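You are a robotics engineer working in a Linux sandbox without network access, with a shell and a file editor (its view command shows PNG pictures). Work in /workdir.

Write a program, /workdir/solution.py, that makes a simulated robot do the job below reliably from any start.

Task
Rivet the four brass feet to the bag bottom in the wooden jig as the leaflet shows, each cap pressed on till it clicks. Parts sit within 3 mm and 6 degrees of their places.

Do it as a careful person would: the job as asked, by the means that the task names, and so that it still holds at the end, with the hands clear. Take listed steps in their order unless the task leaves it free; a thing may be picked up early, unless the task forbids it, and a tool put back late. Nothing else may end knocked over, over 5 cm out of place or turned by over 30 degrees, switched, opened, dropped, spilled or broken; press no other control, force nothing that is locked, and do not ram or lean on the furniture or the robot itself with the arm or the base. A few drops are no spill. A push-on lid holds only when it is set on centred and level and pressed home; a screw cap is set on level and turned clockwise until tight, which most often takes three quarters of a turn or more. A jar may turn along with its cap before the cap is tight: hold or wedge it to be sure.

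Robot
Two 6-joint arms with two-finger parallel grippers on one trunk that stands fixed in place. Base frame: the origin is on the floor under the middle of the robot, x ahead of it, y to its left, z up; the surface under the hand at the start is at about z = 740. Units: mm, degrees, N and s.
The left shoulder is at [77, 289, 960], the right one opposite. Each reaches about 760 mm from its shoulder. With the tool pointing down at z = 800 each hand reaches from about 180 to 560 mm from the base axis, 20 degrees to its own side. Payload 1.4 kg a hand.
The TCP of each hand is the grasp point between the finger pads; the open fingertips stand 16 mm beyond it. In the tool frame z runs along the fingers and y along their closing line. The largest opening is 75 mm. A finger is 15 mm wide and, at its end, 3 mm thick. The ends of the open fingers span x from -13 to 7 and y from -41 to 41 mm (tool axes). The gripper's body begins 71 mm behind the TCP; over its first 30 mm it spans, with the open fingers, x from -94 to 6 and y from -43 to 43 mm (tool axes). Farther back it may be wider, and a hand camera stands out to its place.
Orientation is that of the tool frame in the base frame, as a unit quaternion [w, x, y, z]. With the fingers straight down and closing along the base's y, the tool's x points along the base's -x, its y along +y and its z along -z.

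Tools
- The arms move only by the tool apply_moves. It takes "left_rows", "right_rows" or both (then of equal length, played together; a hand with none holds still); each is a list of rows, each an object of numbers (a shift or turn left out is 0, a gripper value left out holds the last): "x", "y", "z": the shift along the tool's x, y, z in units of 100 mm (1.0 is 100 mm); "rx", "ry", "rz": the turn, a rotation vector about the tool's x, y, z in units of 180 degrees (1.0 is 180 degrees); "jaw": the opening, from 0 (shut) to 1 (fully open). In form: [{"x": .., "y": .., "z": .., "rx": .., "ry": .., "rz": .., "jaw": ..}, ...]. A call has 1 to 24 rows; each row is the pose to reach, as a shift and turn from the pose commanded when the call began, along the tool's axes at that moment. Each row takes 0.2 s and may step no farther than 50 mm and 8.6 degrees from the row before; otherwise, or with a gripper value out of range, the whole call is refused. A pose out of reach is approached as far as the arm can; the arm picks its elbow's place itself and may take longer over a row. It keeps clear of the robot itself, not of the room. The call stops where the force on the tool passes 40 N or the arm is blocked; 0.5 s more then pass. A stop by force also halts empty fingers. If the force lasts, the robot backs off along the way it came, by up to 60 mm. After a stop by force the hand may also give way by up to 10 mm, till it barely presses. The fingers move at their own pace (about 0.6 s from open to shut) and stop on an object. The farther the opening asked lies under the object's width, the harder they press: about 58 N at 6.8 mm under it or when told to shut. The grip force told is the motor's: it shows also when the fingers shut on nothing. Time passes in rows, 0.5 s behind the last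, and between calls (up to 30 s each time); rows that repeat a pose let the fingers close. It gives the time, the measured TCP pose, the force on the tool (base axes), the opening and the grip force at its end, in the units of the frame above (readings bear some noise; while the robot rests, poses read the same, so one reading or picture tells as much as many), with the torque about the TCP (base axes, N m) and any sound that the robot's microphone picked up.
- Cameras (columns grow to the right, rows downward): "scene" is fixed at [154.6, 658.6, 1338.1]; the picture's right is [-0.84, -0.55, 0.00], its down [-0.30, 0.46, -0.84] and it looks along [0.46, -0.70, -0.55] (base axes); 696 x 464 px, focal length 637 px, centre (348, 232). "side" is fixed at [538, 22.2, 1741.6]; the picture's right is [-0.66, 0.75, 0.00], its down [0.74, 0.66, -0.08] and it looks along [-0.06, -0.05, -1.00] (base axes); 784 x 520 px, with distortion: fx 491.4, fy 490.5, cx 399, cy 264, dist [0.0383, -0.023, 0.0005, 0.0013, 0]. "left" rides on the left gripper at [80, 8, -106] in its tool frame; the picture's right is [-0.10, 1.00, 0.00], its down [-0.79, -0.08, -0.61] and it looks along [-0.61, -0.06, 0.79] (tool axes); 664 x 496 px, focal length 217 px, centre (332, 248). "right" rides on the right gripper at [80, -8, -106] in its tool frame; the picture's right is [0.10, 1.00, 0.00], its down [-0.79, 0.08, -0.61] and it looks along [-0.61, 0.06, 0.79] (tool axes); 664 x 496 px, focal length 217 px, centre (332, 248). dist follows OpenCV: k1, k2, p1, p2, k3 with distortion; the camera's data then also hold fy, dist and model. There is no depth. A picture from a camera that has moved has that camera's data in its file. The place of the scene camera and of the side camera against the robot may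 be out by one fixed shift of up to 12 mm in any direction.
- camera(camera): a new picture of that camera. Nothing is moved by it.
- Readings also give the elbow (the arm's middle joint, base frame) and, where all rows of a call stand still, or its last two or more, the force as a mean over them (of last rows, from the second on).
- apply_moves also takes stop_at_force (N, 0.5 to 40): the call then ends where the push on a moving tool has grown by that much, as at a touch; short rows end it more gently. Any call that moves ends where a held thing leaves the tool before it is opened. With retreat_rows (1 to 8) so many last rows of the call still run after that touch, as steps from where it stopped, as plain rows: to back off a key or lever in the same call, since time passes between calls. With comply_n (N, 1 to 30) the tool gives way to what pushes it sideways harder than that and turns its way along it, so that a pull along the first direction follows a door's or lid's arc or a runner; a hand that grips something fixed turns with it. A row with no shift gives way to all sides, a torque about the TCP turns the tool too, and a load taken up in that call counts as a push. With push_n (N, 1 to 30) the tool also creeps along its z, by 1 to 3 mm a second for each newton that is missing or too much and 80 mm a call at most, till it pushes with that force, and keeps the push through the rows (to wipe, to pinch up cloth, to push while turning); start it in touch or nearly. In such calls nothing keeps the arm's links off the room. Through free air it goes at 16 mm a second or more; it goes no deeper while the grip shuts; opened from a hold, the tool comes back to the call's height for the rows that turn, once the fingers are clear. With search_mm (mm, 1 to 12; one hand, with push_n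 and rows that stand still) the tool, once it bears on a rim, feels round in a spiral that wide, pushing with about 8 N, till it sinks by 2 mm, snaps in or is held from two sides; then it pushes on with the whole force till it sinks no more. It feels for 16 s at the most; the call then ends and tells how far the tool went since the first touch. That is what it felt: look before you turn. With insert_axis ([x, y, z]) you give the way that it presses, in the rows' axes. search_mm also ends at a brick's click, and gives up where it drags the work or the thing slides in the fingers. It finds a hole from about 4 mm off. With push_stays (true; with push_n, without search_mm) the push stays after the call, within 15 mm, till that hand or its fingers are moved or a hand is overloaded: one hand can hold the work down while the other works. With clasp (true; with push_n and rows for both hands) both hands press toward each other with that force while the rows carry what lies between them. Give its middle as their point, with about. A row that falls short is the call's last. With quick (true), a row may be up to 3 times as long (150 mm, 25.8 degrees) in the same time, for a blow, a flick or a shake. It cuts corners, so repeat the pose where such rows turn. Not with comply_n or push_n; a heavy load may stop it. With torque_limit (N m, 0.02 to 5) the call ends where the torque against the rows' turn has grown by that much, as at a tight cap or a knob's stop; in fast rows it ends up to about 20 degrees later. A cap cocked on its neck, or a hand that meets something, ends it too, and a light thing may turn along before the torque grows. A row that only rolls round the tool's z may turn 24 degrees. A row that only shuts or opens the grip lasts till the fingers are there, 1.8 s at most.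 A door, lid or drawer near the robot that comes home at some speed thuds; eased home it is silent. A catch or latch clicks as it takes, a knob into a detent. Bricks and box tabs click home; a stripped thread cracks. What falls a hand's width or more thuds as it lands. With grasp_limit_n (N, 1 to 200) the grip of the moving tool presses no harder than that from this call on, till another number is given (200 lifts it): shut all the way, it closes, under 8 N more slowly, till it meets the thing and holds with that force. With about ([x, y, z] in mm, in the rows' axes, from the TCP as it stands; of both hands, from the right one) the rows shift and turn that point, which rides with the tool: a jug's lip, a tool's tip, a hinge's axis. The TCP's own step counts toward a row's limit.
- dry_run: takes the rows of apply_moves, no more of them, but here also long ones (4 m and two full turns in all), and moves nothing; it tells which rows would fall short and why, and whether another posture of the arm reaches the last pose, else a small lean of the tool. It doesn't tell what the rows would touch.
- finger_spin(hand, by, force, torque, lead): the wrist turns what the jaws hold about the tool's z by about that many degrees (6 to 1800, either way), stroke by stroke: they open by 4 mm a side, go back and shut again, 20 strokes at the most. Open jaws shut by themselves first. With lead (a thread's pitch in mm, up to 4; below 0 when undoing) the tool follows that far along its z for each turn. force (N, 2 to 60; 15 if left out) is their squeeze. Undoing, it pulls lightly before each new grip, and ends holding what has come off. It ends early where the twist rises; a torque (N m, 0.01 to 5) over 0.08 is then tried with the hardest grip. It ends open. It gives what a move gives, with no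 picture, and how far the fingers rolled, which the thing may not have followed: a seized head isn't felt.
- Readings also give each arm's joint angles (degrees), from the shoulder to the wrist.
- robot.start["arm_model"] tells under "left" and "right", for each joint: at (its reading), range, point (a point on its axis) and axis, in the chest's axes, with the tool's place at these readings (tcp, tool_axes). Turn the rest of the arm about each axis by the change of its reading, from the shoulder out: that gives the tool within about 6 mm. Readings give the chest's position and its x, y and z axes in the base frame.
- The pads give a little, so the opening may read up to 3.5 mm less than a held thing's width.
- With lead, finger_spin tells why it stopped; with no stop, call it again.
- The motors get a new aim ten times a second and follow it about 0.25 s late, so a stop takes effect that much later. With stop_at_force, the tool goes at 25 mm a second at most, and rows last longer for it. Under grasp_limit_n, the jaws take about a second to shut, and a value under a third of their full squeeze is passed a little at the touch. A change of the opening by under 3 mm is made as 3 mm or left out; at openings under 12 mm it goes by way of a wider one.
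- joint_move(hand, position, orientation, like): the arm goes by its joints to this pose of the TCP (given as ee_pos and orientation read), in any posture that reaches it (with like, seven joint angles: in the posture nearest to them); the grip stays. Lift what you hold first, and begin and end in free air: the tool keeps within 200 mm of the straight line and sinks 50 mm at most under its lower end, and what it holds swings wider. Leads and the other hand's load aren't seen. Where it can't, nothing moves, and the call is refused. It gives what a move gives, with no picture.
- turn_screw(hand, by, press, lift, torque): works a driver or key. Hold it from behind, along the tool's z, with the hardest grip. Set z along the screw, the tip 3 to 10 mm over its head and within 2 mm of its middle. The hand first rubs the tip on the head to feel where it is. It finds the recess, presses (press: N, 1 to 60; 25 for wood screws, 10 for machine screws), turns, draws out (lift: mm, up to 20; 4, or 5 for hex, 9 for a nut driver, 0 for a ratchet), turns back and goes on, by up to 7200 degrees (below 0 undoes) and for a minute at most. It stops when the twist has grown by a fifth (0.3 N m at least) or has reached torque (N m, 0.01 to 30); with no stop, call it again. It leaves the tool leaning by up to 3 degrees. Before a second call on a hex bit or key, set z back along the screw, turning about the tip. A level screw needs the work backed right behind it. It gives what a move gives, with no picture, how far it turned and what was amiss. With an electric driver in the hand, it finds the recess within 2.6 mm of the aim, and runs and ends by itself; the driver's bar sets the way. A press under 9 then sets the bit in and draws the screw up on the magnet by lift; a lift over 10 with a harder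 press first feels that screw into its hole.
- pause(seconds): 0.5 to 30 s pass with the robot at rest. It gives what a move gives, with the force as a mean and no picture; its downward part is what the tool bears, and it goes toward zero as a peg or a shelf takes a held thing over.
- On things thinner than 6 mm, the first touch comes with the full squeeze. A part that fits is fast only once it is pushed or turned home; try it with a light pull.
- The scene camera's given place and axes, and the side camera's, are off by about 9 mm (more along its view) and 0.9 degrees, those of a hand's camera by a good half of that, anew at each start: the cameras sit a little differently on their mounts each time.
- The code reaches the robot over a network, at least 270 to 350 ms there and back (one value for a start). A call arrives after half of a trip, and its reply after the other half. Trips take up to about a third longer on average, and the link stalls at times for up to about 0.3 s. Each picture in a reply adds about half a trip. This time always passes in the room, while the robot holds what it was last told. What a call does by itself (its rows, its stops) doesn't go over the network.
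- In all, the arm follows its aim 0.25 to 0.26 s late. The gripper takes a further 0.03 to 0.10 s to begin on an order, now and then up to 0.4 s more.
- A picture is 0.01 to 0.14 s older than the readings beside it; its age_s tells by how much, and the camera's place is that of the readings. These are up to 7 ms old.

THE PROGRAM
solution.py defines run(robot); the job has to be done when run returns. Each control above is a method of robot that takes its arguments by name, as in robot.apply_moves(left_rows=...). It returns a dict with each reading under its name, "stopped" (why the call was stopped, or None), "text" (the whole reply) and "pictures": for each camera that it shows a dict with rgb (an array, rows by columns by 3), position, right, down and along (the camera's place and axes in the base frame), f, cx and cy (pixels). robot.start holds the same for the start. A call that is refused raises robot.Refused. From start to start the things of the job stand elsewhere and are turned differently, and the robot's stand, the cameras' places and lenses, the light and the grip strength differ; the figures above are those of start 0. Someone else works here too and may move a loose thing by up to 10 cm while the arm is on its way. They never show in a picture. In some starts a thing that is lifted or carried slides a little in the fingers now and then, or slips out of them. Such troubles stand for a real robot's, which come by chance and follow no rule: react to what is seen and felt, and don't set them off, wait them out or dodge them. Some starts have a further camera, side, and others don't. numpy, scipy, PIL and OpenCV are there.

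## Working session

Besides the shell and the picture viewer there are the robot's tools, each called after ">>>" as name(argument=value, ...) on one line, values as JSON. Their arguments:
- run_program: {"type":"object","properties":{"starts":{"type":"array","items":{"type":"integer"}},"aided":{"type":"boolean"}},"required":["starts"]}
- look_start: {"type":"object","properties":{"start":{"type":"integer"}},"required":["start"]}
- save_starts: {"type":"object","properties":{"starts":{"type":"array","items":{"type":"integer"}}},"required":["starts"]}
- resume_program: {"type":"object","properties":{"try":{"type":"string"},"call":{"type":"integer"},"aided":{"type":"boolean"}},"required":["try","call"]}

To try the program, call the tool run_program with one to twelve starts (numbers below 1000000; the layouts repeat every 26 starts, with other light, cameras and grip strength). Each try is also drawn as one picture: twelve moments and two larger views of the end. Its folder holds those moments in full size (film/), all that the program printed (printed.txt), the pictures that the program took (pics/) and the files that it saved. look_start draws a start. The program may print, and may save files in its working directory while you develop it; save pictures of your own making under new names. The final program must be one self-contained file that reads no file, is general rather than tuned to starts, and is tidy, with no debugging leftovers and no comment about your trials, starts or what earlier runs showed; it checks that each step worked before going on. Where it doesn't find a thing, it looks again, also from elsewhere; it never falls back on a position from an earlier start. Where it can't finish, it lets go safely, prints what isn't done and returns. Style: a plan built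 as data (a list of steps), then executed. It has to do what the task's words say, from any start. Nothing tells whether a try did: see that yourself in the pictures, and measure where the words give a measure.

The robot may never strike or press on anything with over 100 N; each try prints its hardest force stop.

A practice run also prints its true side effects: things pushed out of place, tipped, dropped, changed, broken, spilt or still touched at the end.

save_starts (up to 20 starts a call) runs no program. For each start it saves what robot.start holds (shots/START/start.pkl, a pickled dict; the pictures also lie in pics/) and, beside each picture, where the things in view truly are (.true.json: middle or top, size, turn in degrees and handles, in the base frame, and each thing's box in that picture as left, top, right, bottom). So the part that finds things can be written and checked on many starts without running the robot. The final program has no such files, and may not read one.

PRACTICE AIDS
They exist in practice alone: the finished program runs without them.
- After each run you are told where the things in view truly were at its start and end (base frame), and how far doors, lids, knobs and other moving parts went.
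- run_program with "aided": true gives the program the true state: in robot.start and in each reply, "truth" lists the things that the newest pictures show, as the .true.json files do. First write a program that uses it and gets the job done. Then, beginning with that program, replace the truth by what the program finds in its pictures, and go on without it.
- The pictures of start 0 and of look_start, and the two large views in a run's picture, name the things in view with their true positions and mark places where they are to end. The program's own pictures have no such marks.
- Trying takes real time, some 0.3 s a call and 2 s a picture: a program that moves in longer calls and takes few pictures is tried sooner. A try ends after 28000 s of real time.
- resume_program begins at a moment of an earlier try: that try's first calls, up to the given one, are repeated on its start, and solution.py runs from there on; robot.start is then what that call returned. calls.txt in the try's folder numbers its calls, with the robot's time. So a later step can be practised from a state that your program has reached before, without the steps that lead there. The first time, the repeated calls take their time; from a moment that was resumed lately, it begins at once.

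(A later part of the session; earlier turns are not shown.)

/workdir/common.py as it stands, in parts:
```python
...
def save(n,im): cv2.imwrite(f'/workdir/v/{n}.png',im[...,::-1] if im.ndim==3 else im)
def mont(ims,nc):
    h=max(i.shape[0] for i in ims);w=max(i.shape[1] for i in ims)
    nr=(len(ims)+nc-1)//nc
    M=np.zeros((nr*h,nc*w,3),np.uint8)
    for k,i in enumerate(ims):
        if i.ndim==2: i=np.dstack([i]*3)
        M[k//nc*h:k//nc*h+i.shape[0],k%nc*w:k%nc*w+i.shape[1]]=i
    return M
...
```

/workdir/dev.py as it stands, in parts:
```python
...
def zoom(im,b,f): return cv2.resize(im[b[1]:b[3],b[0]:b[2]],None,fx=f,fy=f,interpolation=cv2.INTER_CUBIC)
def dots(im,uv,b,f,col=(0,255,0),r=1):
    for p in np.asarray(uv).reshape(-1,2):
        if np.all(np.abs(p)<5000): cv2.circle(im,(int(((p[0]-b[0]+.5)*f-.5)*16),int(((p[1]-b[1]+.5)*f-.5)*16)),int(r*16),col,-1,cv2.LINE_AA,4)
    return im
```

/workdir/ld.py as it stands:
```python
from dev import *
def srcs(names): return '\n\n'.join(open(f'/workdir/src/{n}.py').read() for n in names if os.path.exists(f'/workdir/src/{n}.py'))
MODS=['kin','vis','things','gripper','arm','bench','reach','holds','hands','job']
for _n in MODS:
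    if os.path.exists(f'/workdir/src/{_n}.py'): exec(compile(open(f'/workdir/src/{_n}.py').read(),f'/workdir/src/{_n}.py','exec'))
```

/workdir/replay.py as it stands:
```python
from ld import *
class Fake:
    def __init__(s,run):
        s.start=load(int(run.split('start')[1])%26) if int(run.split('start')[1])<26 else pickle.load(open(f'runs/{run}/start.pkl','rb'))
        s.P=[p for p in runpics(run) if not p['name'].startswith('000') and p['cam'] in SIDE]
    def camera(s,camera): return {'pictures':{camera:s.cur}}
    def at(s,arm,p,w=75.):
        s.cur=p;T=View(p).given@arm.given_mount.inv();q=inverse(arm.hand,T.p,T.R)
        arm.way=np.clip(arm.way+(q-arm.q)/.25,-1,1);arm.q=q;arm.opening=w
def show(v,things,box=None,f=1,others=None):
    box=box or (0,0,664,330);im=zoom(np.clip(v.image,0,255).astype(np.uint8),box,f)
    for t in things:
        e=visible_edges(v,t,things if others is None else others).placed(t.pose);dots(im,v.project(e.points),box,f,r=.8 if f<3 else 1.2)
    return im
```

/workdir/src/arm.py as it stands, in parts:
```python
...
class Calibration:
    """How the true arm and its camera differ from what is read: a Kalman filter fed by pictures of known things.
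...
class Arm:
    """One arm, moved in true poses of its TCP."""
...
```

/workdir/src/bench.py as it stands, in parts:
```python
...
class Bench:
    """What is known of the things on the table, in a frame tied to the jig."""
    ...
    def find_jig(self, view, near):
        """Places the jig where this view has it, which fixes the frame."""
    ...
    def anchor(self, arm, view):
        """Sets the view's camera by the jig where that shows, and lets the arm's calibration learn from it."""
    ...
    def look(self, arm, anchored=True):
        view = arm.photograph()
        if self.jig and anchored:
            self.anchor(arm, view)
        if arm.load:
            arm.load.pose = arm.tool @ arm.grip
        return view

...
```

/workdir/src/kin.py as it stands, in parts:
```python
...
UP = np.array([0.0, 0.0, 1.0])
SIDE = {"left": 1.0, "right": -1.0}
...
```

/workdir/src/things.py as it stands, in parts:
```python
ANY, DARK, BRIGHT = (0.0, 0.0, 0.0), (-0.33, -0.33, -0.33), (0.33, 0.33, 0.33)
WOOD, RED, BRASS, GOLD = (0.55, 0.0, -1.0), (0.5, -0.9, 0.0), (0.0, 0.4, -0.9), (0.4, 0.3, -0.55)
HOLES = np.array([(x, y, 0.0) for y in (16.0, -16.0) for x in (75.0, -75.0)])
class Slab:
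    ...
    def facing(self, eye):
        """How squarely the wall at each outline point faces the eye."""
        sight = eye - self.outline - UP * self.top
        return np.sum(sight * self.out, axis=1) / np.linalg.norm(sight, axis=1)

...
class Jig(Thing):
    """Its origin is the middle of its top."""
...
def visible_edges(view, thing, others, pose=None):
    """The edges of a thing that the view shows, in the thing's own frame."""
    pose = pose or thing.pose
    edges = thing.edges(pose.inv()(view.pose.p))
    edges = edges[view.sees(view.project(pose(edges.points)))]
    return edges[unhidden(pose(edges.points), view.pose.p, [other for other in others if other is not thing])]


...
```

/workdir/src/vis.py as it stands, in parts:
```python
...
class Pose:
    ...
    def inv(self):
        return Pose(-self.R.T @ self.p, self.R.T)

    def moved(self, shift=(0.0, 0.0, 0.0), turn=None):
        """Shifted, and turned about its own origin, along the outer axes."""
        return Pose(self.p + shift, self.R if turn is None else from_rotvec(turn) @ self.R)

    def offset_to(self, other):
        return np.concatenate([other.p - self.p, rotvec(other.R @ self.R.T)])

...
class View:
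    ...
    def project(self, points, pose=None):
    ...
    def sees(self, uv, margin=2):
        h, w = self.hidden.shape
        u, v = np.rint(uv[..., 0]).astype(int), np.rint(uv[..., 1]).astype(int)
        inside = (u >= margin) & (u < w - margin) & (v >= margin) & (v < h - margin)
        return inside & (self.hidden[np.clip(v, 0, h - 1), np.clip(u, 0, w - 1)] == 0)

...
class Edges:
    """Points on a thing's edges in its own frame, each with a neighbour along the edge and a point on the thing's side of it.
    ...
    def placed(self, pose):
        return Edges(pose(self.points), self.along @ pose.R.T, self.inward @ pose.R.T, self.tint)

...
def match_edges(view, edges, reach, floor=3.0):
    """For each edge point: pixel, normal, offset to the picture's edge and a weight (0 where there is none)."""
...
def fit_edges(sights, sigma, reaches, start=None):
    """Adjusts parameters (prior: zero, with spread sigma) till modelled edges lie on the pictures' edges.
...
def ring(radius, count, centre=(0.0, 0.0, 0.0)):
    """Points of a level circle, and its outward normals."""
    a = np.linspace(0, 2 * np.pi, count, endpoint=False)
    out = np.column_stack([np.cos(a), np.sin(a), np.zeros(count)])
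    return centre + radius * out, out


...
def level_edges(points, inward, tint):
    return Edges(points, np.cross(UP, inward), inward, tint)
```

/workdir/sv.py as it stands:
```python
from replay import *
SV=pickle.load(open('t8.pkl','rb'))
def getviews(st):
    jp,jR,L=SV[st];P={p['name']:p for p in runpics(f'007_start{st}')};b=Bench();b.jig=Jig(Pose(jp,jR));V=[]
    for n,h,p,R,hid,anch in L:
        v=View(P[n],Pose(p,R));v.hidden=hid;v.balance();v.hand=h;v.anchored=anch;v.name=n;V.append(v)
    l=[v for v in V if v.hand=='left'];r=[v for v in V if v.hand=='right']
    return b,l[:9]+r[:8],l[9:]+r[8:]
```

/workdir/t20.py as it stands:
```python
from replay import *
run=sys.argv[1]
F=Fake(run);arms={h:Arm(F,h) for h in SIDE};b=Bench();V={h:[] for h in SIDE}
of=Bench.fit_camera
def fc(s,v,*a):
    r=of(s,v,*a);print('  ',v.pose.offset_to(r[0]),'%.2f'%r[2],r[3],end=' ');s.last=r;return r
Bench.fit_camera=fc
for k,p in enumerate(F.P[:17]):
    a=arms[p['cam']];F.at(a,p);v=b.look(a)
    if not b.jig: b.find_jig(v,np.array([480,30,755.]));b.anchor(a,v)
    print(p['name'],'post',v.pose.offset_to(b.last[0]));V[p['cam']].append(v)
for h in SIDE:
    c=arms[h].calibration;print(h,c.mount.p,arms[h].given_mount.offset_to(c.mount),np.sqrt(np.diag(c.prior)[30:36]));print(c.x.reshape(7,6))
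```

View /workdir/v/m.png

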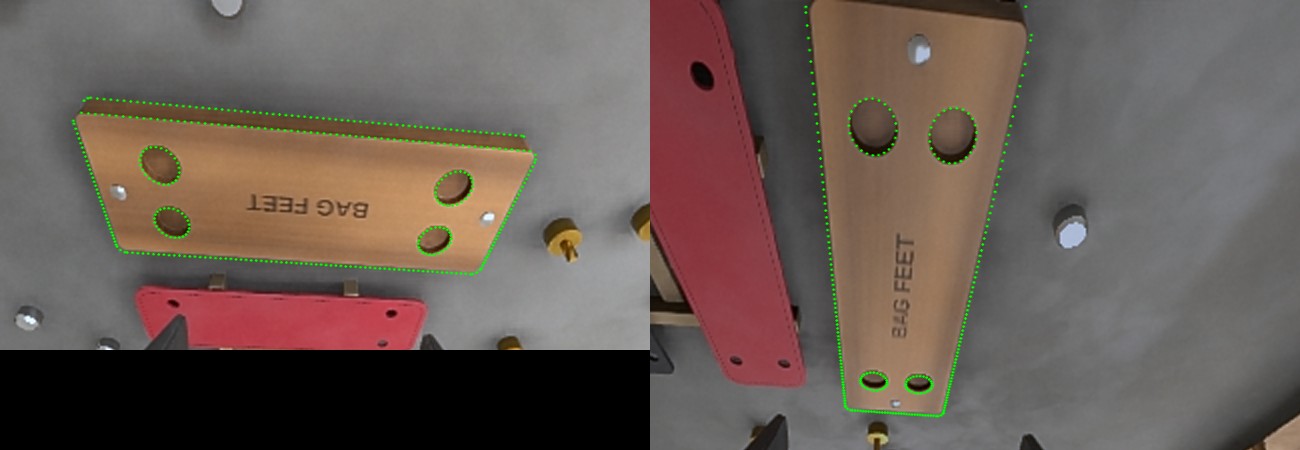

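```bash
cd /workdir; cat > t22.py <<'E'
from replay import *
run=sys.argv[1];H=sys.argv[2]
F=Fake(run);arms={h:Arm(F,h) for h in SIDE};b=Bench();V=[]
for k,p in enumerate(F.P[:17]):
    a=arms[p['cam']];F.at(a,p);v=b.look(a)
    if not b.jig: b.find_jig(v,np.array([480,30,755.]));b.anchor(a,v)
    if p['cam']==H: V.append(v)
def free(v,reaches=(6,4,3,2,2,2)):
    base=v.pose
    def sights(x):
        v.pose=base.moved(x[:3],x[3:]);e=visible_edges(v,b.jig,[]).placed(b.jig.pose)
        return [(v,e,lambda y:v.project(e.points,base.moved(y[:3],y[3:])))]
    x,c,sh=fit_edges(sights,[20,20,20,4,4,4.],reaches);return base.moved(x[:3],x[3:]),c,sh
C=arms[H].calibration;x0=Calibration(H,C.mount,np.eye(6)).x
for it in range(3):
    M=[]
    for v in V:
        v.pose=C.camera(*v.posture,C.x)[0];M.append(free(v))
    x=C.x.copy()
    for _ in range(2):
        live=[i for i in range(42) if C.prior[i,i]>0 and not 24<=i<30];I=np.linalg.inv(C.prior[np.ix_(live,live)]);g=I@(x0-x)[live];res=[]
        for v,(pose,c,sh) in zip(V,M):
            here,J=C.camera(*v.posture,x);R=c+C.PICTURE_NOISE+J[:,24:30]@np.diag(C.WOBBLE_SPREAD**2)@J[:,24:30].T;W=np.linalg.inv(R);r=here.offset_to(pose);J=J[:,live]
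            I=I+J.T@W@J;g=g+J.T@W@r;res.append((r,r@W@r,sh,np.sqrt(np.diag(c))))
        x[live]+=np.linalg.solve(I,g);x[24:30]=0
    C.x=x
    for r in res: print(r[0],'chi %.0f share %.2f'%r[1:3],r[3])
    print(x.reshape(7,6)[[0,5,6]])
E
OMP_NUM_THREADS=1 python t22.py 008_start4 right
```

```text
[ 8.21 -3.3   1.84  0.64  1.61  0.35] chi 5 share 0.92 [5.27 3.14 3.51 0.56 1.11 0.29]
[ 0.29 -1.   -0.69  0.01 -0.    0.03] chi 2 share 0.96 [1.61 3.25 1.32 0.56 0.45 0.32]
[-0.56  0.54 -2.36  0.   -0.15 -0.12] chi 8 share 0.88 [4.75 1.   1.42 0.32 1.27 0.17]
[ 2.12 -1.29 -2.89  0.54  0.38  0.13] chi 0 share 0.97 [5.97 4.9  7.75 1.17 1.19 0.57]
[-12.2   -0.09  10.7   -1.21  -0.99  -0.58] chi 10 share 0.96 [4.46 1.8  7.6  0.55 0.84 0.35]
[ 3.19  0.73  2.16 -0.09  0.66  0.03] chi 2 share 0.97 [2.83 4.   3.86 0.66 0.76 0.42]
[-1.57  5.32  5.71 -1.77 -0.35 -0.46] chi 10 share 0.91 [2.46 1.97 1.95 0.61 0.74 0.26]
[-0.42 -0.52 -0.3   0.18  0.03  0.13] chi 1 share 0.91 [0.92 1.45 1.14 0.33 0.41 0.21]
[[-1.72  0.25  1.8  -1.56 -1.23 -0.72]
 [-0.21 -0.28  0.02 -0.08  0.1  -0.07]
 [-3.8   8.48  0.2  -0.11 -1.43  0.  ]]
[ 9.6  -4.33  2.5   0.81  1.91  0.39] chi 7 share 0.95 [5.18 3.05 3.48 0.55 1.09 0.28]
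[ 0.06 -0.96 -0.5   0.   -0.04  0.01] chi 2 share 0.96 [1.61 3.25 1.32 0.56 0.45 0.31]
[ 0.1   0.58 -2.11 -0.01  0.08 -0.13] chi 7 share 0.87 [4.63 0.99 1.42 0.32 1.24 0.17]
[ 2.49 -1.61 -3.79  0.73  0.4   0.19] chi 1 share 0.97 [5.88 4.87 7.66 1.16 1.18 0.56]
[-11.71  -0.04   9.03  -1.07  -1.05  -0.53] chi 8 share 0.95 [4.56 1.77 7.54 0.56 0.85 0.35]
[ 3.09  0.74  2.34 -0.1   0.66  0.02] chi 2 share 0.96 [2.81 4.06 3.87 0.67 0.76 0.42]
[-1.55  5.19  5.89 -1.74 -0.32 -0.45] chi 10 share 0.91 [2.45 1.97 1.97 0.62 0.74 0.26]
[-0.68 -0.56 -0.07  0.18 -0.02  0.12] chi 2 share 0.92 [0.92 1.45 1.14 0.34 0.42 0.2 ]
[[-1.7   0.19  1.81 -1.51 -1.21 -0.71]
 [-0.21 -0.3  -0.01 -0.08  0.1  -0.07]
 [-3.43  8.31  0.21 -0.06 -1.37  0.  ]]
[ 9.85 -4.51  2.56  0.85  1.96  0.4 ] chi 8 share 0.95 [5.17 3.03 3.48 0.55 1.09 0.28]
[ 0.05 -0.96 -0.51  0.   -0.04  0.01] chi 2 share 0.96 [1.61 3.25 1.32 0.56 0.45 0.31]
[ 0.17  0.59 -2.11 -0.01  0.1  -0.13] chi 7 share 0.87 [4.62 0.99 1.42 0.32 1.24 0.17]
[ 2.53 -1.65 -3.85  0.74  0.41  0.2 ] chi 1 share 0.97 [5.88 4.87 7.66 1.16 1.18 0.56]
[-11.68  -0.03   8.93  -1.06  -1.05  -0.52] chi 8 share 0.95 [4.57 1.77 7.54 0.56 0.85 0.35]
[ 3.04  1.    2.36 -0.15  0.65 -0.01] chi 2 share 0.96 [2.81 4.05 3.87 0.67 0.76 0.42]
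[-1.52  5.19  5.86 -1.74 -0.32 -0.44] chi 10 share 0.91 [2.45 1.97 1.97 0.62 0.74 0.26]
[-0.71 -0.58 -0.11  0.18 -0.04  0.12] chi 2 share 0.92 [0.92 1.45 1.14 0.34 0.42 0.2 ]
[[-1.7   0.19  1.81 -1.5  -1.21 -0.71]
 [-0.21 -0.3  -0.01 -0.08  0.11 -0.07]
 [-3.41  8.29  0.21 -0.05 -1.37  0.  ]]
```

```bash
cd /workdir; cat >> t22.py <<'E'
ims=[]
for v in V:
    v.pose=C.camera(*v.posture,C.x)[0];e=visible_edges(v,b.jig,[]);uv,n,off,w=match_edges(v,e.placed(b.jig.pose),3)
    hole=np.linalg.norm(e.points[:,None,:2]-HOLES[:,:2],axis=2).min(1)<10;wood=e.tint[:,2]==-1;top=e.points[:,2]>-1
    print(' '.join('%s %5.2f(%.2f,%3d)'%(nm,np.median(off[m&(w>0)]),np.std(off[m&(w>0)]),(m&(w>0)).sum()) if (m&(w>0)).sum()>3 else '%s ---'%nm for nm,m in (('siltop',wood&top),('silbot',wood&~top),('front',~wood&~hole),('hole',hole))))
    c=np.rint(np.median(uv,0)).astype(int);box=(max(c[0]-110,0),max(c[1]-85,0),min(c[0]+110,664),c[1]+85);im=zoom(np.clip(v.image,0,255).astype(np.uint8),box,3)
    for p,q in zip(uv[w>0],(uv+n*off[:,None]*6)[w>0]):
        P=lambda u:(int(((u[0]-box[0]+.5)*3)*16),int(((u[1]-box[1]+.5)*3)*16))
        cv2.line(im,P(p),P(q),(0,255,0),1,cv2.LINE_AA,4)
    ims.append(im)
save('m',mont([ims[k] for k in (0,2,4,7)],2))
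E
OMP_NUM_THREADS=1 python t22.py 008_start4 left | tail -19; OMP_NUM_THREADS=1 python t22.py 008_start4 right | tail -8
```

```text
[ 8.94 -0.31  1.9   0.13  1.91 -0.01] chi 4 share 0.91 [5.76 3.95 2.01 0.74 1.25 0.22]
[ 2.47  0.67  0.62 -0.06  0.65 -0.  ] chi 1 share 0.97 [3.58 1.13 1.66 0.33 0.9  0.17]
[ 5.56  0.19  0.65 -0.2   1.32 -0.14] chi 2 share 0.95 [8.98 2.1  4.86 0.77 2.25 0.24]
[-1.17 -0.38  1.88  0.23 -0.01  0.15] chi 2 share 0.99 [4.1  3.67 5.26 0.61 0.83 0.42]
[ 2.46 -5.54  1.24  0.7   0.51  0.42] chi 5 share 0.95 [2.   3.12 2.03 0.49 0.49 0.3 ]
[-1.3  -1.04 -1.33  0.06 -0.67  0.1 ] chi 3 share 0.95 [2.66 2.19 2.3  0.7  0.76 0.31]
[ 0.21 -1.65  1.21  0.38  0.22  0.28] chi 4 share 0.93 [1.01 1.56 0.84 0.35 0.39 0.17]
[[ 1.65  0.31  0.2  -0.53  1.31  1.9 ]
 [-0.12  0.32 -0.5   0.15  0.12  0.04]
 [ 6.62  7.67  3.08  0.06 -0.66  0.  ]]
siltop -0.50(0.77,140) silbot  0.27(0.19, 68) front --- hole  0.02(0.59, 96)
siltop -0.79(0.89,143) silbot  0.57(0.14, 73) front  0.24(0.08, 68) hole  0.02(0.17, 96)
siltop -0.51(0.56,144) silbot  0.02(0.15, 72) front --- hole -0.05(0.62, 96)
siltop -0.32(0.65,110) silbot  0.26(0.52,103) front --- hole -0.10(0.30, 96)
siltop -0.30(0.30, 70) silbot -0.41(0.45, 11) front -0.72(0.11, 11) hole  0.64(0.97, 33)
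siltop  0.09(0.62, 68) silbot  0.29(0.19,102) front -0.09(0.11, 63) hole -0.12(0.34, 96)
siltop -0.41(0.74,112) silbot  0.03(0.20, 73) front -0.35(0.15, 71) hole -0.23(0.85, 96)
siltop  0.90(0.88, 89) silbot --- front --- hole -0.20(1.37, 42)
siltop -0.06(0.75,144) silbot  0.06(0.31, 72) front -0.12(0.29, 70) hole  0.02(0.60, 96)
siltop -0.60(0.53,110) silbot  0.34(0.66,106) front --- hole  0.04(0.40, 96)
siltop -0.09(0.64,143) silbot -0.07(0.34, 73) front  0.03(0.17, 70) hole  0.08(0.84, 96)
siltop -0.58(0.49,180) silbot --- front --- hole  0.11(0.47, 96)
siltop -0.31(0.11, 28) silbot -0.46(0.36, 25) front -0.13(0.19, 20) hole  0.57(0.45, 15)
siltop  0.06(1.02, 84) silbot  0.16(0.10, 92) front  0.06(0.09, 60) hole -0.10(0.64, 85)
siltop -0.14(0.64, 74) silbot -0.26(0.25,106) front -0.36(0.14, 69) hole -0.16(0.68, 90)
siltop  1.04(1.13,105) silbot --- front --- hole  0.21(1.47, 48)
siltop -0.61(0.67,129) silbot  0.95(0.35, 62) front  1.22(0.11, 51) hole  0.21(0.25, 96)
```

View /workdir/v/m.png

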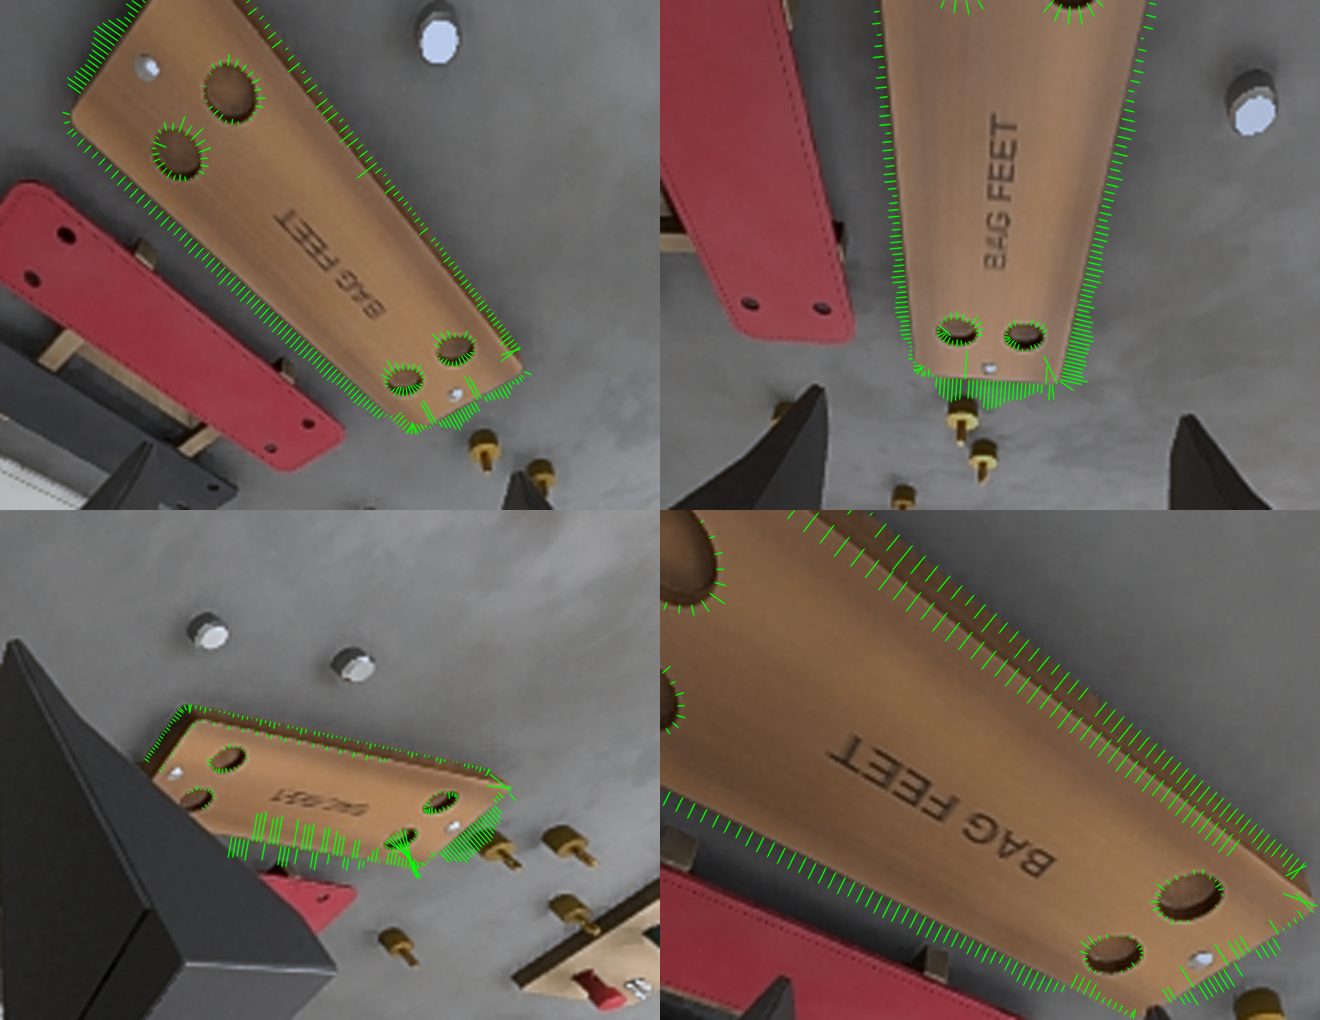

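```bash
cd /workdir; cat > t23.py <<'E'
from sv import *
rows=[];ims=[]
for st in (1,2,4,9,12,13,14,17):
    b,V,W=getviews(st);R=[]
    for v in V+W:
        if not v.anchored: continue
        e=visible_edges(v,b.jig,[]);E=e.placed(b.jig.pose);uv,n,off,w=match_edges(v,E,3)
        hole=np.linalg.norm(e.points[:,None,:2]-HOLES[:,:2],axis=2).min(1)<10;wood=e.tint[:,2]==-1;top=e.points[:,2]>-1
        eye=b.jig.pose.inv()(v.pose.p);s=eye-e.points;dist=np.linalg.norm(s,axis=1);s/=dist[:,None]
        out=np.cross(e.along,UP)*np.where(hole,1,1)[:,None];out*=np.sign(np.sum(out*(e.points-[0,0,0]),1))[:,None]
        hc=HOLES[np.linalg.norm(e.points[:,None,:2]-HOLES[:,:2],axis=2).argmin(1)];out=np.where(hole[:,None],(e.points-hc)/9.36,out)
        ang=np.degrees(np.arctan2(np.sum(s*out,1),s[:,2]))
        cls=np.where(hole,3,np.where(wood,np.where(top,0,1),2));end=np.abs(out[:,0])>.9
        for k in np.where(w>0.5)[0]: R.append((cls[k],end[k],ang[k],dist[k],off[k],v.hand=='left',st))
        if st in(4,13) and dist.min()<125 and len(ims)<4:
            k=np.argmin(dist+1000*~(hole));c=np.rint(uv[k]).astype(int);ims.append(zoom(np.clip(v.image,0,255).astype(np.uint8),(max(c[0]-80,0),max(c[1]-60,0),c[0]+80,c[1]+60),4))
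    rows+=R
R=np.array(rows,float)
for c,nm in enumerate(('siltop','silbot','front','hole')):
  for end in ((0,1) if c<3 else (None,)):
    m=(R[:,0]==c)&((R[:,1]==end) if end is not None else True);print(nm,'end' if end else 'side')
    for d0,d1 in ((0,170),(170,260),(260,500)):
        o=[]
        for a in range(-75,75,15):
            k=m&(R[:,2]>a)&(R[:,2]<=a+15)&(R[:,3]>d0)&(R[:,3]<=d1)
            o.append('%5.2f/%.2f'%(np.median(R[k,4]),1.48*np.median(np.abs(R[k,4]-np.median(R[k,4])))) if k.sum()>30 else '     -    ')
        print('  ',d0,' '.join(o))
for st in (1,2,4,9,12,13,14,17): print(st,[round(float(np.median(R[(R[:,6]==st)&(R[:,5]==h)&(R[:,0]==c),4])),2) for h in (1,0) for c in range(4)])
save('m',mont(ims,2))
E
OMP_NUM_THREADS=1 python t23.py
```

```text
siltop side
   0      -          -     -0.10/0.32  0.05/0.17  0.44/0.73      -          -          -          -          -    
   170      -      0.30/0.86 -0.06/0.36 -0.02/0.23 -0.09/0.40      -          -          -          -          -    
   260  1.13/0.81  0.34/1.10 -0.10/0.37 -0.11/0.32 -0.34/0.50      -          -          -          -          -    
siltop end
   0      -          -     -0.08/0.47 -0.02/0.42 -0.07/0.31      -          -          -          -          -    
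   170  0.11/0.43 -0.02/0.64 -0.01/0.54 -0.04/0.38 -0.07/0.37      -          -          -          -          -    
   260  0.01/0.56 -0.03/0.74 -0.07/0.69 -0.18/0.44 -0.12/0.34      -          -          -          -          -    
silbot side
   0      -          -          -          -          -      0.24/0.60 -0.02/0.24 -0.07/0.21      -          -    
   170      -          -          -          -          -      0.17/0.46  0.03/0.20 -0.02/0.19  0.03/0.12      -    
   260      -          -          -          -          -      0.05/0.28  0.04/0.15  0.04/0.13  0.06/0.16 -0.01/0.15
silbot end
   0      -          -          -          -          -          -          -          -          -          -    
   170      -          -          -          -          -      0.25/0.42  0.09/0.28  0.16/0.22      -          -    
   260      -          -          -          -          -      0.05/0.21  0.34/0.29  0.11/0.13 -0.04/0.12      -    
front side
   0      -          -          -          -          -          -      0.15/0.15  0.24/0.24      -          -    
   170      -          -          -          -          -          -      0.09/0.14  0.03/0.16  0.05/0.14      -    
   260      -          -          -          -          -          -      0.02/0.10  0.02/0.11  0.01/0.11  0.04/0.19
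front end
   0      -          -          -          -          -          -      0.34/0.19      -          -          -    
   170      -          -          -          -          -          -      0.07/0.11 -0.07/0.09 -0.10/0.07      -    
   260      -          -          -          -          -          -     -0.04/0.09 -0.09/0.11 -0.03/0.09      -    
hole side
   0      -     -0.04/0.33 -0.08/0.45  0.04/0.47  0.39/0.62  0.76/0.72  0.88/0.52  0.73/0.49  0.30/0.29      -    
   170 -0.16/0.19 -0.14/0.35 -0.34/0.38 -0.14/0.42  0.15/0.47  0.46/0.51  0.68/0.47  0.59/0.44  0.30/0.30      -    
   260 -0.12/0.22 -0.21/0.25 -0.39/0.34 -0.36/0.38 -0.05/0.40  0.21/0.44  0.42/0.44  0.33/0.40  0.07/0.28 -1.44/1.31
1 [-0.04, 0.06, 0.03, 0.02, -0.11, 0.07, 0.02, 0.03]
2 [-0.05, 0.05, 0.08, 0.11, -0.04, 0.07, 0.05, 0.1]
4 [-0.06, 0.12, 0.0, 0.01, -0.05, 0.01, 0.07, 0.1]
9 [-0.05, 0.01, 0.03, 0.18, -0.05, 0.02, 0.05, 0.14]
12 [-0.05, -0.0, 0.06, 0.08, -0.03, 0.03, 0.06, 0.17]
13 [-0.12, 0.1, 0.03, 0.03, -0.05, 0.08, 0.02, 0.04]
14 [-0.05, 0.01, 0.07, 0.14, -0.08, 0.18, -0.01, 0.0]
17 [-0.04, -0.0, 0.06, 0.02, -0.05, 0.06, 0.02, 0.07]Traceback (most recent call last):
  File "/workdir/t23.py", line 29, in <module>
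    save('m',mont(ims,2))
             ~~~~^^^^^^^
  File "/workdir/common.py", line 6, in mont
    h=max(i.shape[0] for i in ims);w=max(i.shape[1] for i in ims)
ValueError: max() iterable argument is empty
```

View /workdir/v/m.png

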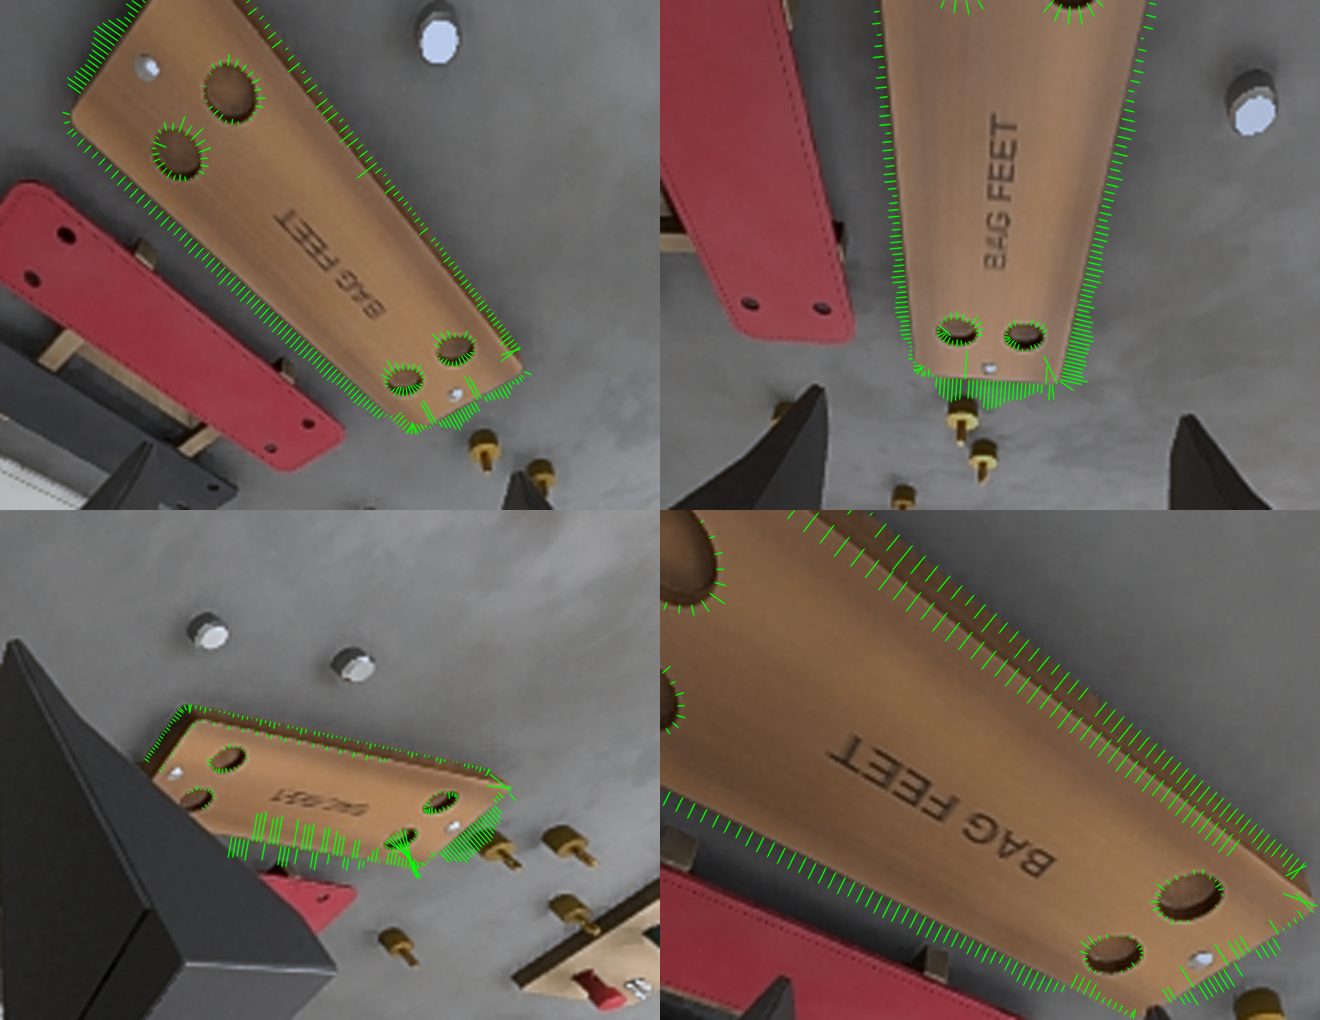

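```bash
cd /workdir; sed -i 's/F.P\[:17\]/F.P[:int(sys.argv[2])]/' t20.py; OMP_NUM_THREADS=1 python t20.py 007_start4 99 | grep -A9 right | head -20; cat > t24.py <<'E'
from sv import *
C=[]
for st in (1,2,4,9,12,13,14,17):
    b,V,W=getviews(st)
    for v in V+W:
        for h in b.jig.pose(HOLES):
            uv=v.project(h+ring(14,8)[0])
            if v.anchored and v.sees(uv).all(): C.append((np.linalg.norm(v.pose.p-h),st,v,h,b))
C.sort(key=lambda c:c[0]);seen={};ims=[]
for d,st,v,h,b in C:
    if seen.get(st,0)>=1: continue
    seen[st]=1;c=np.rint(v.project(h)).astype(int);box=(c[0]-30,max(c[1]-26,0),c[0]+30,max(c[1]-26,0)+52)
    im=zoom(np.clip(v.image*1.5,0,255).astype(np.uint8),box,6);dots(im,v.project(h+ring(9.36,16)[0]),box,6,r=1.2)
    ims.append(lab(im,'%d %.0f %.0f'%(st,d,math.degrees(math.acos((v.pose.p-h)[2]/d)))))
save('m',mont(ims,4))
E
OMP_NUM_THREADS=1 python t24.py
```

```text
   [ 8.37  3.52 -7.27 -0.09  1.55 -0.41] 0.93 357 055_right post [ 0.  0. -0.  0.  0. -0.]
   [-0.43 -1.93 -0.24 -0.19  0.07 -0.12] 0.95 384 058_right post [-0.02 -0.07  0.03 -0.   -0.   -0.01]
   [-0.3   0.62 -0.57 -0.34 -0.17 -0.1 ] 0.89 292 061_right post [ 0.06  0.02 -0.08 -0.   -0.   -0.  ]
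   [0.31 1.21 0.67 0.27 0.03 0.06] 0.96 25 063_right post [0.31 1.21 0.67 0.27 0.03 0.06]
   [-0.09 -0.27  0.65  0.34  0.08 -0.09] 0.96 365 066_right post [ 0. -0.  0.  0.  0. -0.]
   [ 0.26 -0.31  0.29  0.01 -0.01  0.  ] 0.94 342 069_right post [ 0.02 -0.02  0.04  0.   -0.   -0.  ]
   [ 0.15 -0.07  1.11  0.06 -0.09  0.09] 0.86 161 071_right post [-0.02 -0.01  0.08  0.   -0.    0.  ]
   [-0.85  0.03  0.65 -0.06 -0.11 -0.04] 0.89 316 074_right post [-0.11 -0.04  0.15 -0.   -0.   -0.  ]
   [-0.66 -1.04 -0.42 -0.07  0.02 -0.02] 0.84 250 076_right post [-0.02 -0.07 -0.04 -0.01  0.   -0.  ]
   [ 0.24 -0.28 -0.18  0.07 -0.03 -0.01] 0.87 261 079_right post [ 0.04 -0.03 -0.01  0.   -0.   -0.  ]
   [-0.79 -0.03  0.63  0.01 -0.11  0.05] 0.88 350 081_right post [-0.15 -0.05  0.2   0.   -0.    0.01]
   [0. 0. 0. 0. 0. 0.] 0.00 0 084_right post [0. 0. 0. 0. 0. 0.]
   [-1.43  0.39 -0.01 -0.08  0.    0.05] 0.86 254 086_right post [-0.23  0.02  0.07 -0.01  0.   -0.  ]
   [-0.2   0.04  0.04  0.01 -0.    0.01] 0.88 195 089_right post [-0.05 -0.    0.02  0.    0.   -0.  ]
   [-0.69  0.11  0.03 -0.01 -0.03  0.05] 0.89 382 091_right post [-0.14 -0.02  0.05 -0.   -0.    0.  ]
   [ 0.16  0.02  0.52  0.03 -0.08  0.04] 0.92 170 093_right post [ 0.05 -0.    0.14  0.   -0.01  0.01]
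   [-0.01  0.3  -0.03  0.06  0.01  0.01] 0.86 216 096_right post [ 0.    0.09 -0.04  0.01  0.   -0.  ]
left [  76.7     8.99 -100.58] [-2.29  1.76  5.29 -0.1   0.17  0.05] [0.54 0.94 0.94 0.28 0.32 0.34]
[[ 1.72  0.36  0.53 -0.85  1.23  1.87]
 [ 0.    0.01  0.02  0.57  0.91  0.  ]
```

View /workdir/v/m.png

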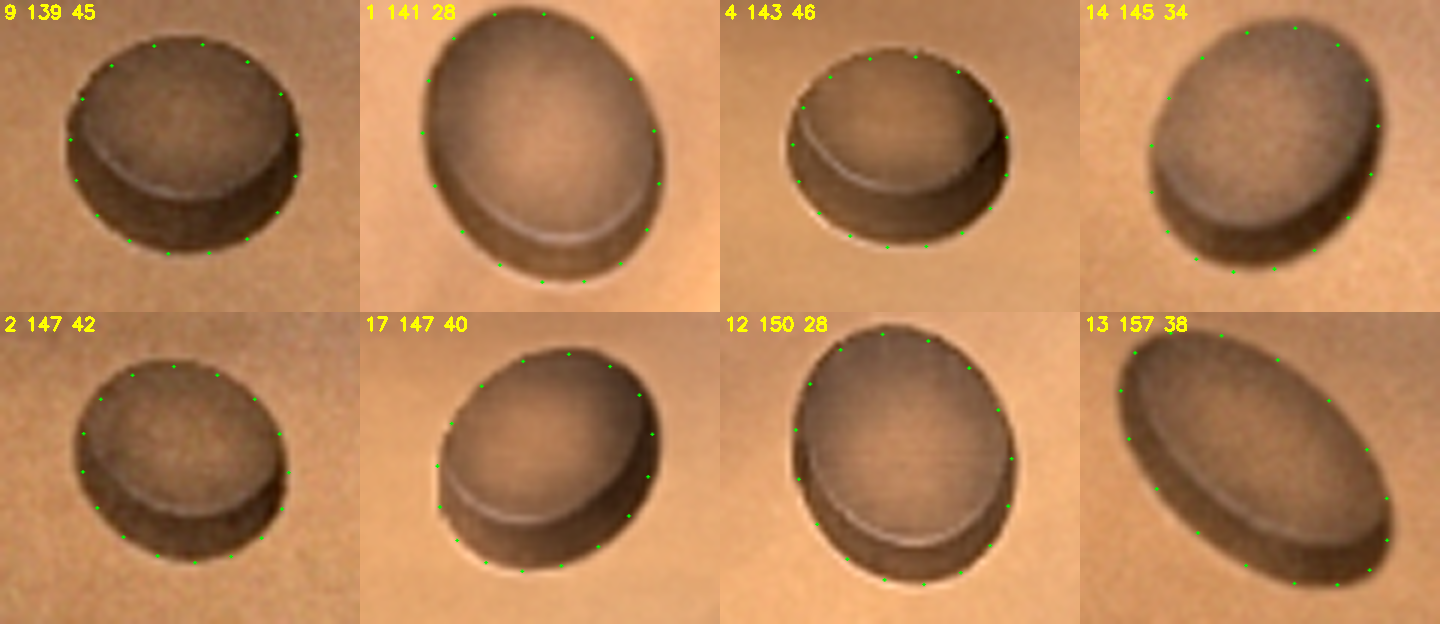

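```bash
cd /workdir; cat > t25.py <<'E'
from sv import *
VS=[]
for st in (1,2,4,9,12,13,14,17):
    b,V,W=getviews(st)
    VS+=[(v,b.jig.pose) for v in V+W if v.anchored and np.linalg.norm(v.pose.p-b.jig.pose.p)<290]
print(len(VS))
names='Lt Wt zt Lb Wb zb Lf Wf zf r hx hy depth'.split()
P=np.array([110.05,37.85,0,110.05,37.85,-15,110.05,37.85,0,9.36,75,16,-6.])
SG=np.array([1,1,1,1,1,1,1,1,1,1,1e-3,1,2.])
slab=Jig.slabs[0]
def model(eye,P):
    f=slab.facing(eye);o=slab.outline;out=slab.out
    def pts(L,W,z): return o+np.sign(o)*[L-110.05,W-37.85,0]*(np.abs(o)>[104,31.9,0])+UP*z
    al=np.cross(UP,out)
    s=eye-o;ang=np.degrees(np.arctan2(np.sum(s*out,1),s[:,2]))
    E=Edges(pts(*P[0:3]),al,-out,WOOD)[(ang<-3)&(ang>-55)]+Edges(pts(*P[3:6]),al,UP,WOOD)[ang>12]+Edges(pts(*P[6:9]),al,-out,BRIGHT)[f>.3]
    for h in np.sign(HOLES)*[P[10],P[11],0]:
        E=E+level_edges(*ring(P[9],24,h),BRIGHT)
        p,ou=ring(9.7,24,h);s=eye-p;m=np.sum(s*ou,1)/s[:,2]<-.5
        p,ou=ring(P[9],24,h+UP*P[12]);E=E+level_edges(p,-ou,BRIGHT)[m]
    return E
for it in range(5):
    I=np.diag(1/SG**2)*1.;g=np.zeros(len(P));rs=[];st=[]
    for v,J in VS:
        eye=J.inv()(v.pose.p);E=model(eye,P).placed(J);k=v.sees(v.project(E.points));E=E[k];uv,n,off,w=match_edges(v,E,2)
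        A=np.column_stack([np.sum((v.project(E.points,v.pose.moved(*np.split(.01*e,2)))-uv)*n,1)/.01 for e in np.eye(6)])
        B=np.column_stack([np.sum((v.project(model(eye,P+.01*e).placed(J).points[k])-uv)*n,1)/.01 for e in np.eye(len(P))])
        w=w/(1+(off/(1.0 if it<2 else .6))**2)**2/1.6**2;AA=A.T@(A*w[:,None])+np.diag(1/np.array([1,1,1,.15,.15,.15])**2);K=np.linalg.inv(AA)
        AB=A.T@(B*w[:,None]);I+=B.T@(B*w[:,None])-AB.T@K@AB;g+=B.T@(w*off)-AB.T@K@A.T@(w*off);st.append((K,AB,A.T@(w*off)));rs+=list(off[w>0])
    d=np.linalg.solve(I,g);P+=d
    for (v,J),(K,AB,a) in zip(VS,st): v.pose=v.pose.moved(*np.split(K@(a-AB@d),2))
    print(np.median(np.abs(rs)).round(3),dict(zip(names,P.round(2).tolist())))
print(np.sqrt(np.diag(np.linalg.inv(I))))
E
OMP_NUM_THREADS=1 python t25.py
```

```text
195
0.282 {'Lt': 110.06, 'Wt': 37.94, 'zt': 0.33, 'Lb': 109.77, 'Wb': 37.49, 'zb': -15.14, 'Lf': 109.75, 'Wf': 37.44, 'zf': -0.06, 'r': 9.48, 'hx': 75.0, 'hy': 15.97, 'depth': -5.56}Traceback (most recent call last):
  File "/workdir/t25.py", line 27, in <module>
    B=np.column_stack([np.sum((v.project(model(eye,P+.01*e).placed(J).points[k])-uv)*n,1)/.01 for e in np.eye(len(P))])
                                         ~~~~~~~~~~~~~~~~~~~~~~~~~~~~~~~~~~~^^^
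IndexError: boolean index did not match indexed array along axis 0; size of axis is 401 but size of corresponding boolean axis is 400
```

```bash
cd /workdir; sed -i 's/p,ou=ring(9.7,24,h);/p,ou=ring(9.7,24,np.sign(h)*[75,16,0]);/; s/range(5):/range(8):/' t25.py; OMP_NUM_THREADS=1 python t25.py
```

```text
195
0.282 {'Lt': 110.06, 'Wt': 37.94, 'zt': 0.33, 'Lb': 109.77, 'Wb': 37.49, 'zb': -15.14, 'Lf': 109.75, 'Wf': 37.44, 'zf': -0.06, 'r': 9.48, 'hx': 75.0, 'hy': 15.97, 'depth': -5.56}
0.214 {'Lt': 110.12, 'Wt': 38.0, 'zt': 0.43, 'Lb': 109.67, 'Wb': 37.36, 'zb': -15.25, 'Lf': 109.65, 'Wf': 37.3, 'zf': -0.16, 'r': 9.53, 'hx': 75.0, 'hy': 15.98, 'depth': -5.42}
0.193 {'Lt': 110.16, 'Wt': 38.04, 'zt': 0.47, 'Lb': 109.63, 'Wb': 37.32, 'zb': -15.31, 'Lf': 109.62, 'Wf': 37.26, 'zf': -0.21, 'r': 9.54, 'hx': 75.0, 'hy': 15.98, 'depth': -5.39}
0.181 {'Lt': 110.2, 'Wt': 38.07, 'zt': 0.49, 'Lb': 109.62, 'Wb': 37.3, 'zb': -15.34, 'Lf': 109.6, 'Wf': 37.24, 'zf': -0.24, 'r': 9.55, 'hx': 75.0, 'hy': 15.98, 'depth': -5.37}
0.174 {'Lt': 110.22, 'Wt': 38.08, 'zt': 0.51, 'Lb': 109.61, 'Wb': 37.3, 'zb': -15.35, 'Lf': 109.59, 'Wf': 37.23, 'zf': -0.26, 'r': 9.55, 'hx': 75.0, 'hy': 15.98, 'depth': -5.36}
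0.169 {'Lt': 110.24, 'Wt': 38.09, 'zt': 0.52, 'Lb': 109.6, 'Wb': 37.29, 'zb': -15.36, 'Lf': 109.59, 'Wf': 37.22, 'zf': -0.27, 'r': 9.55, 'hx': 75.0, 'hy': 15.98, 'depth': -5.35}
0.166 {'Lt': 110.26, 'Wt': 38.1, 'zt': 0.53, 'Lb': 109.6, 'Wb': 37.29, 'zb': -15.37, 'Lf': 109.59, 'Wf': 37.22, 'zf': -0.28, 'r': 9.55, 'hx': 75.0, 'hy': 15.98, 'depth': -5.35}
0.165 {'Lt': 110.27, 'Wt': 38.11, 'zt': 0.53, 'Lb': 109.6, 'Wb': 37.29, 'zb': -15.37, 'Lf': 109.59, 'Wf': 37.22, 'zf': -0.28, 'r': 9.55, 'hx': 75.0, 'hy': 15.98, 'depth': -5.35}
[0.04 0.04 0.06 0.08 0.07 0.14 0.11 0.07 0.14 0.01 0.   0.01 0.04]
```

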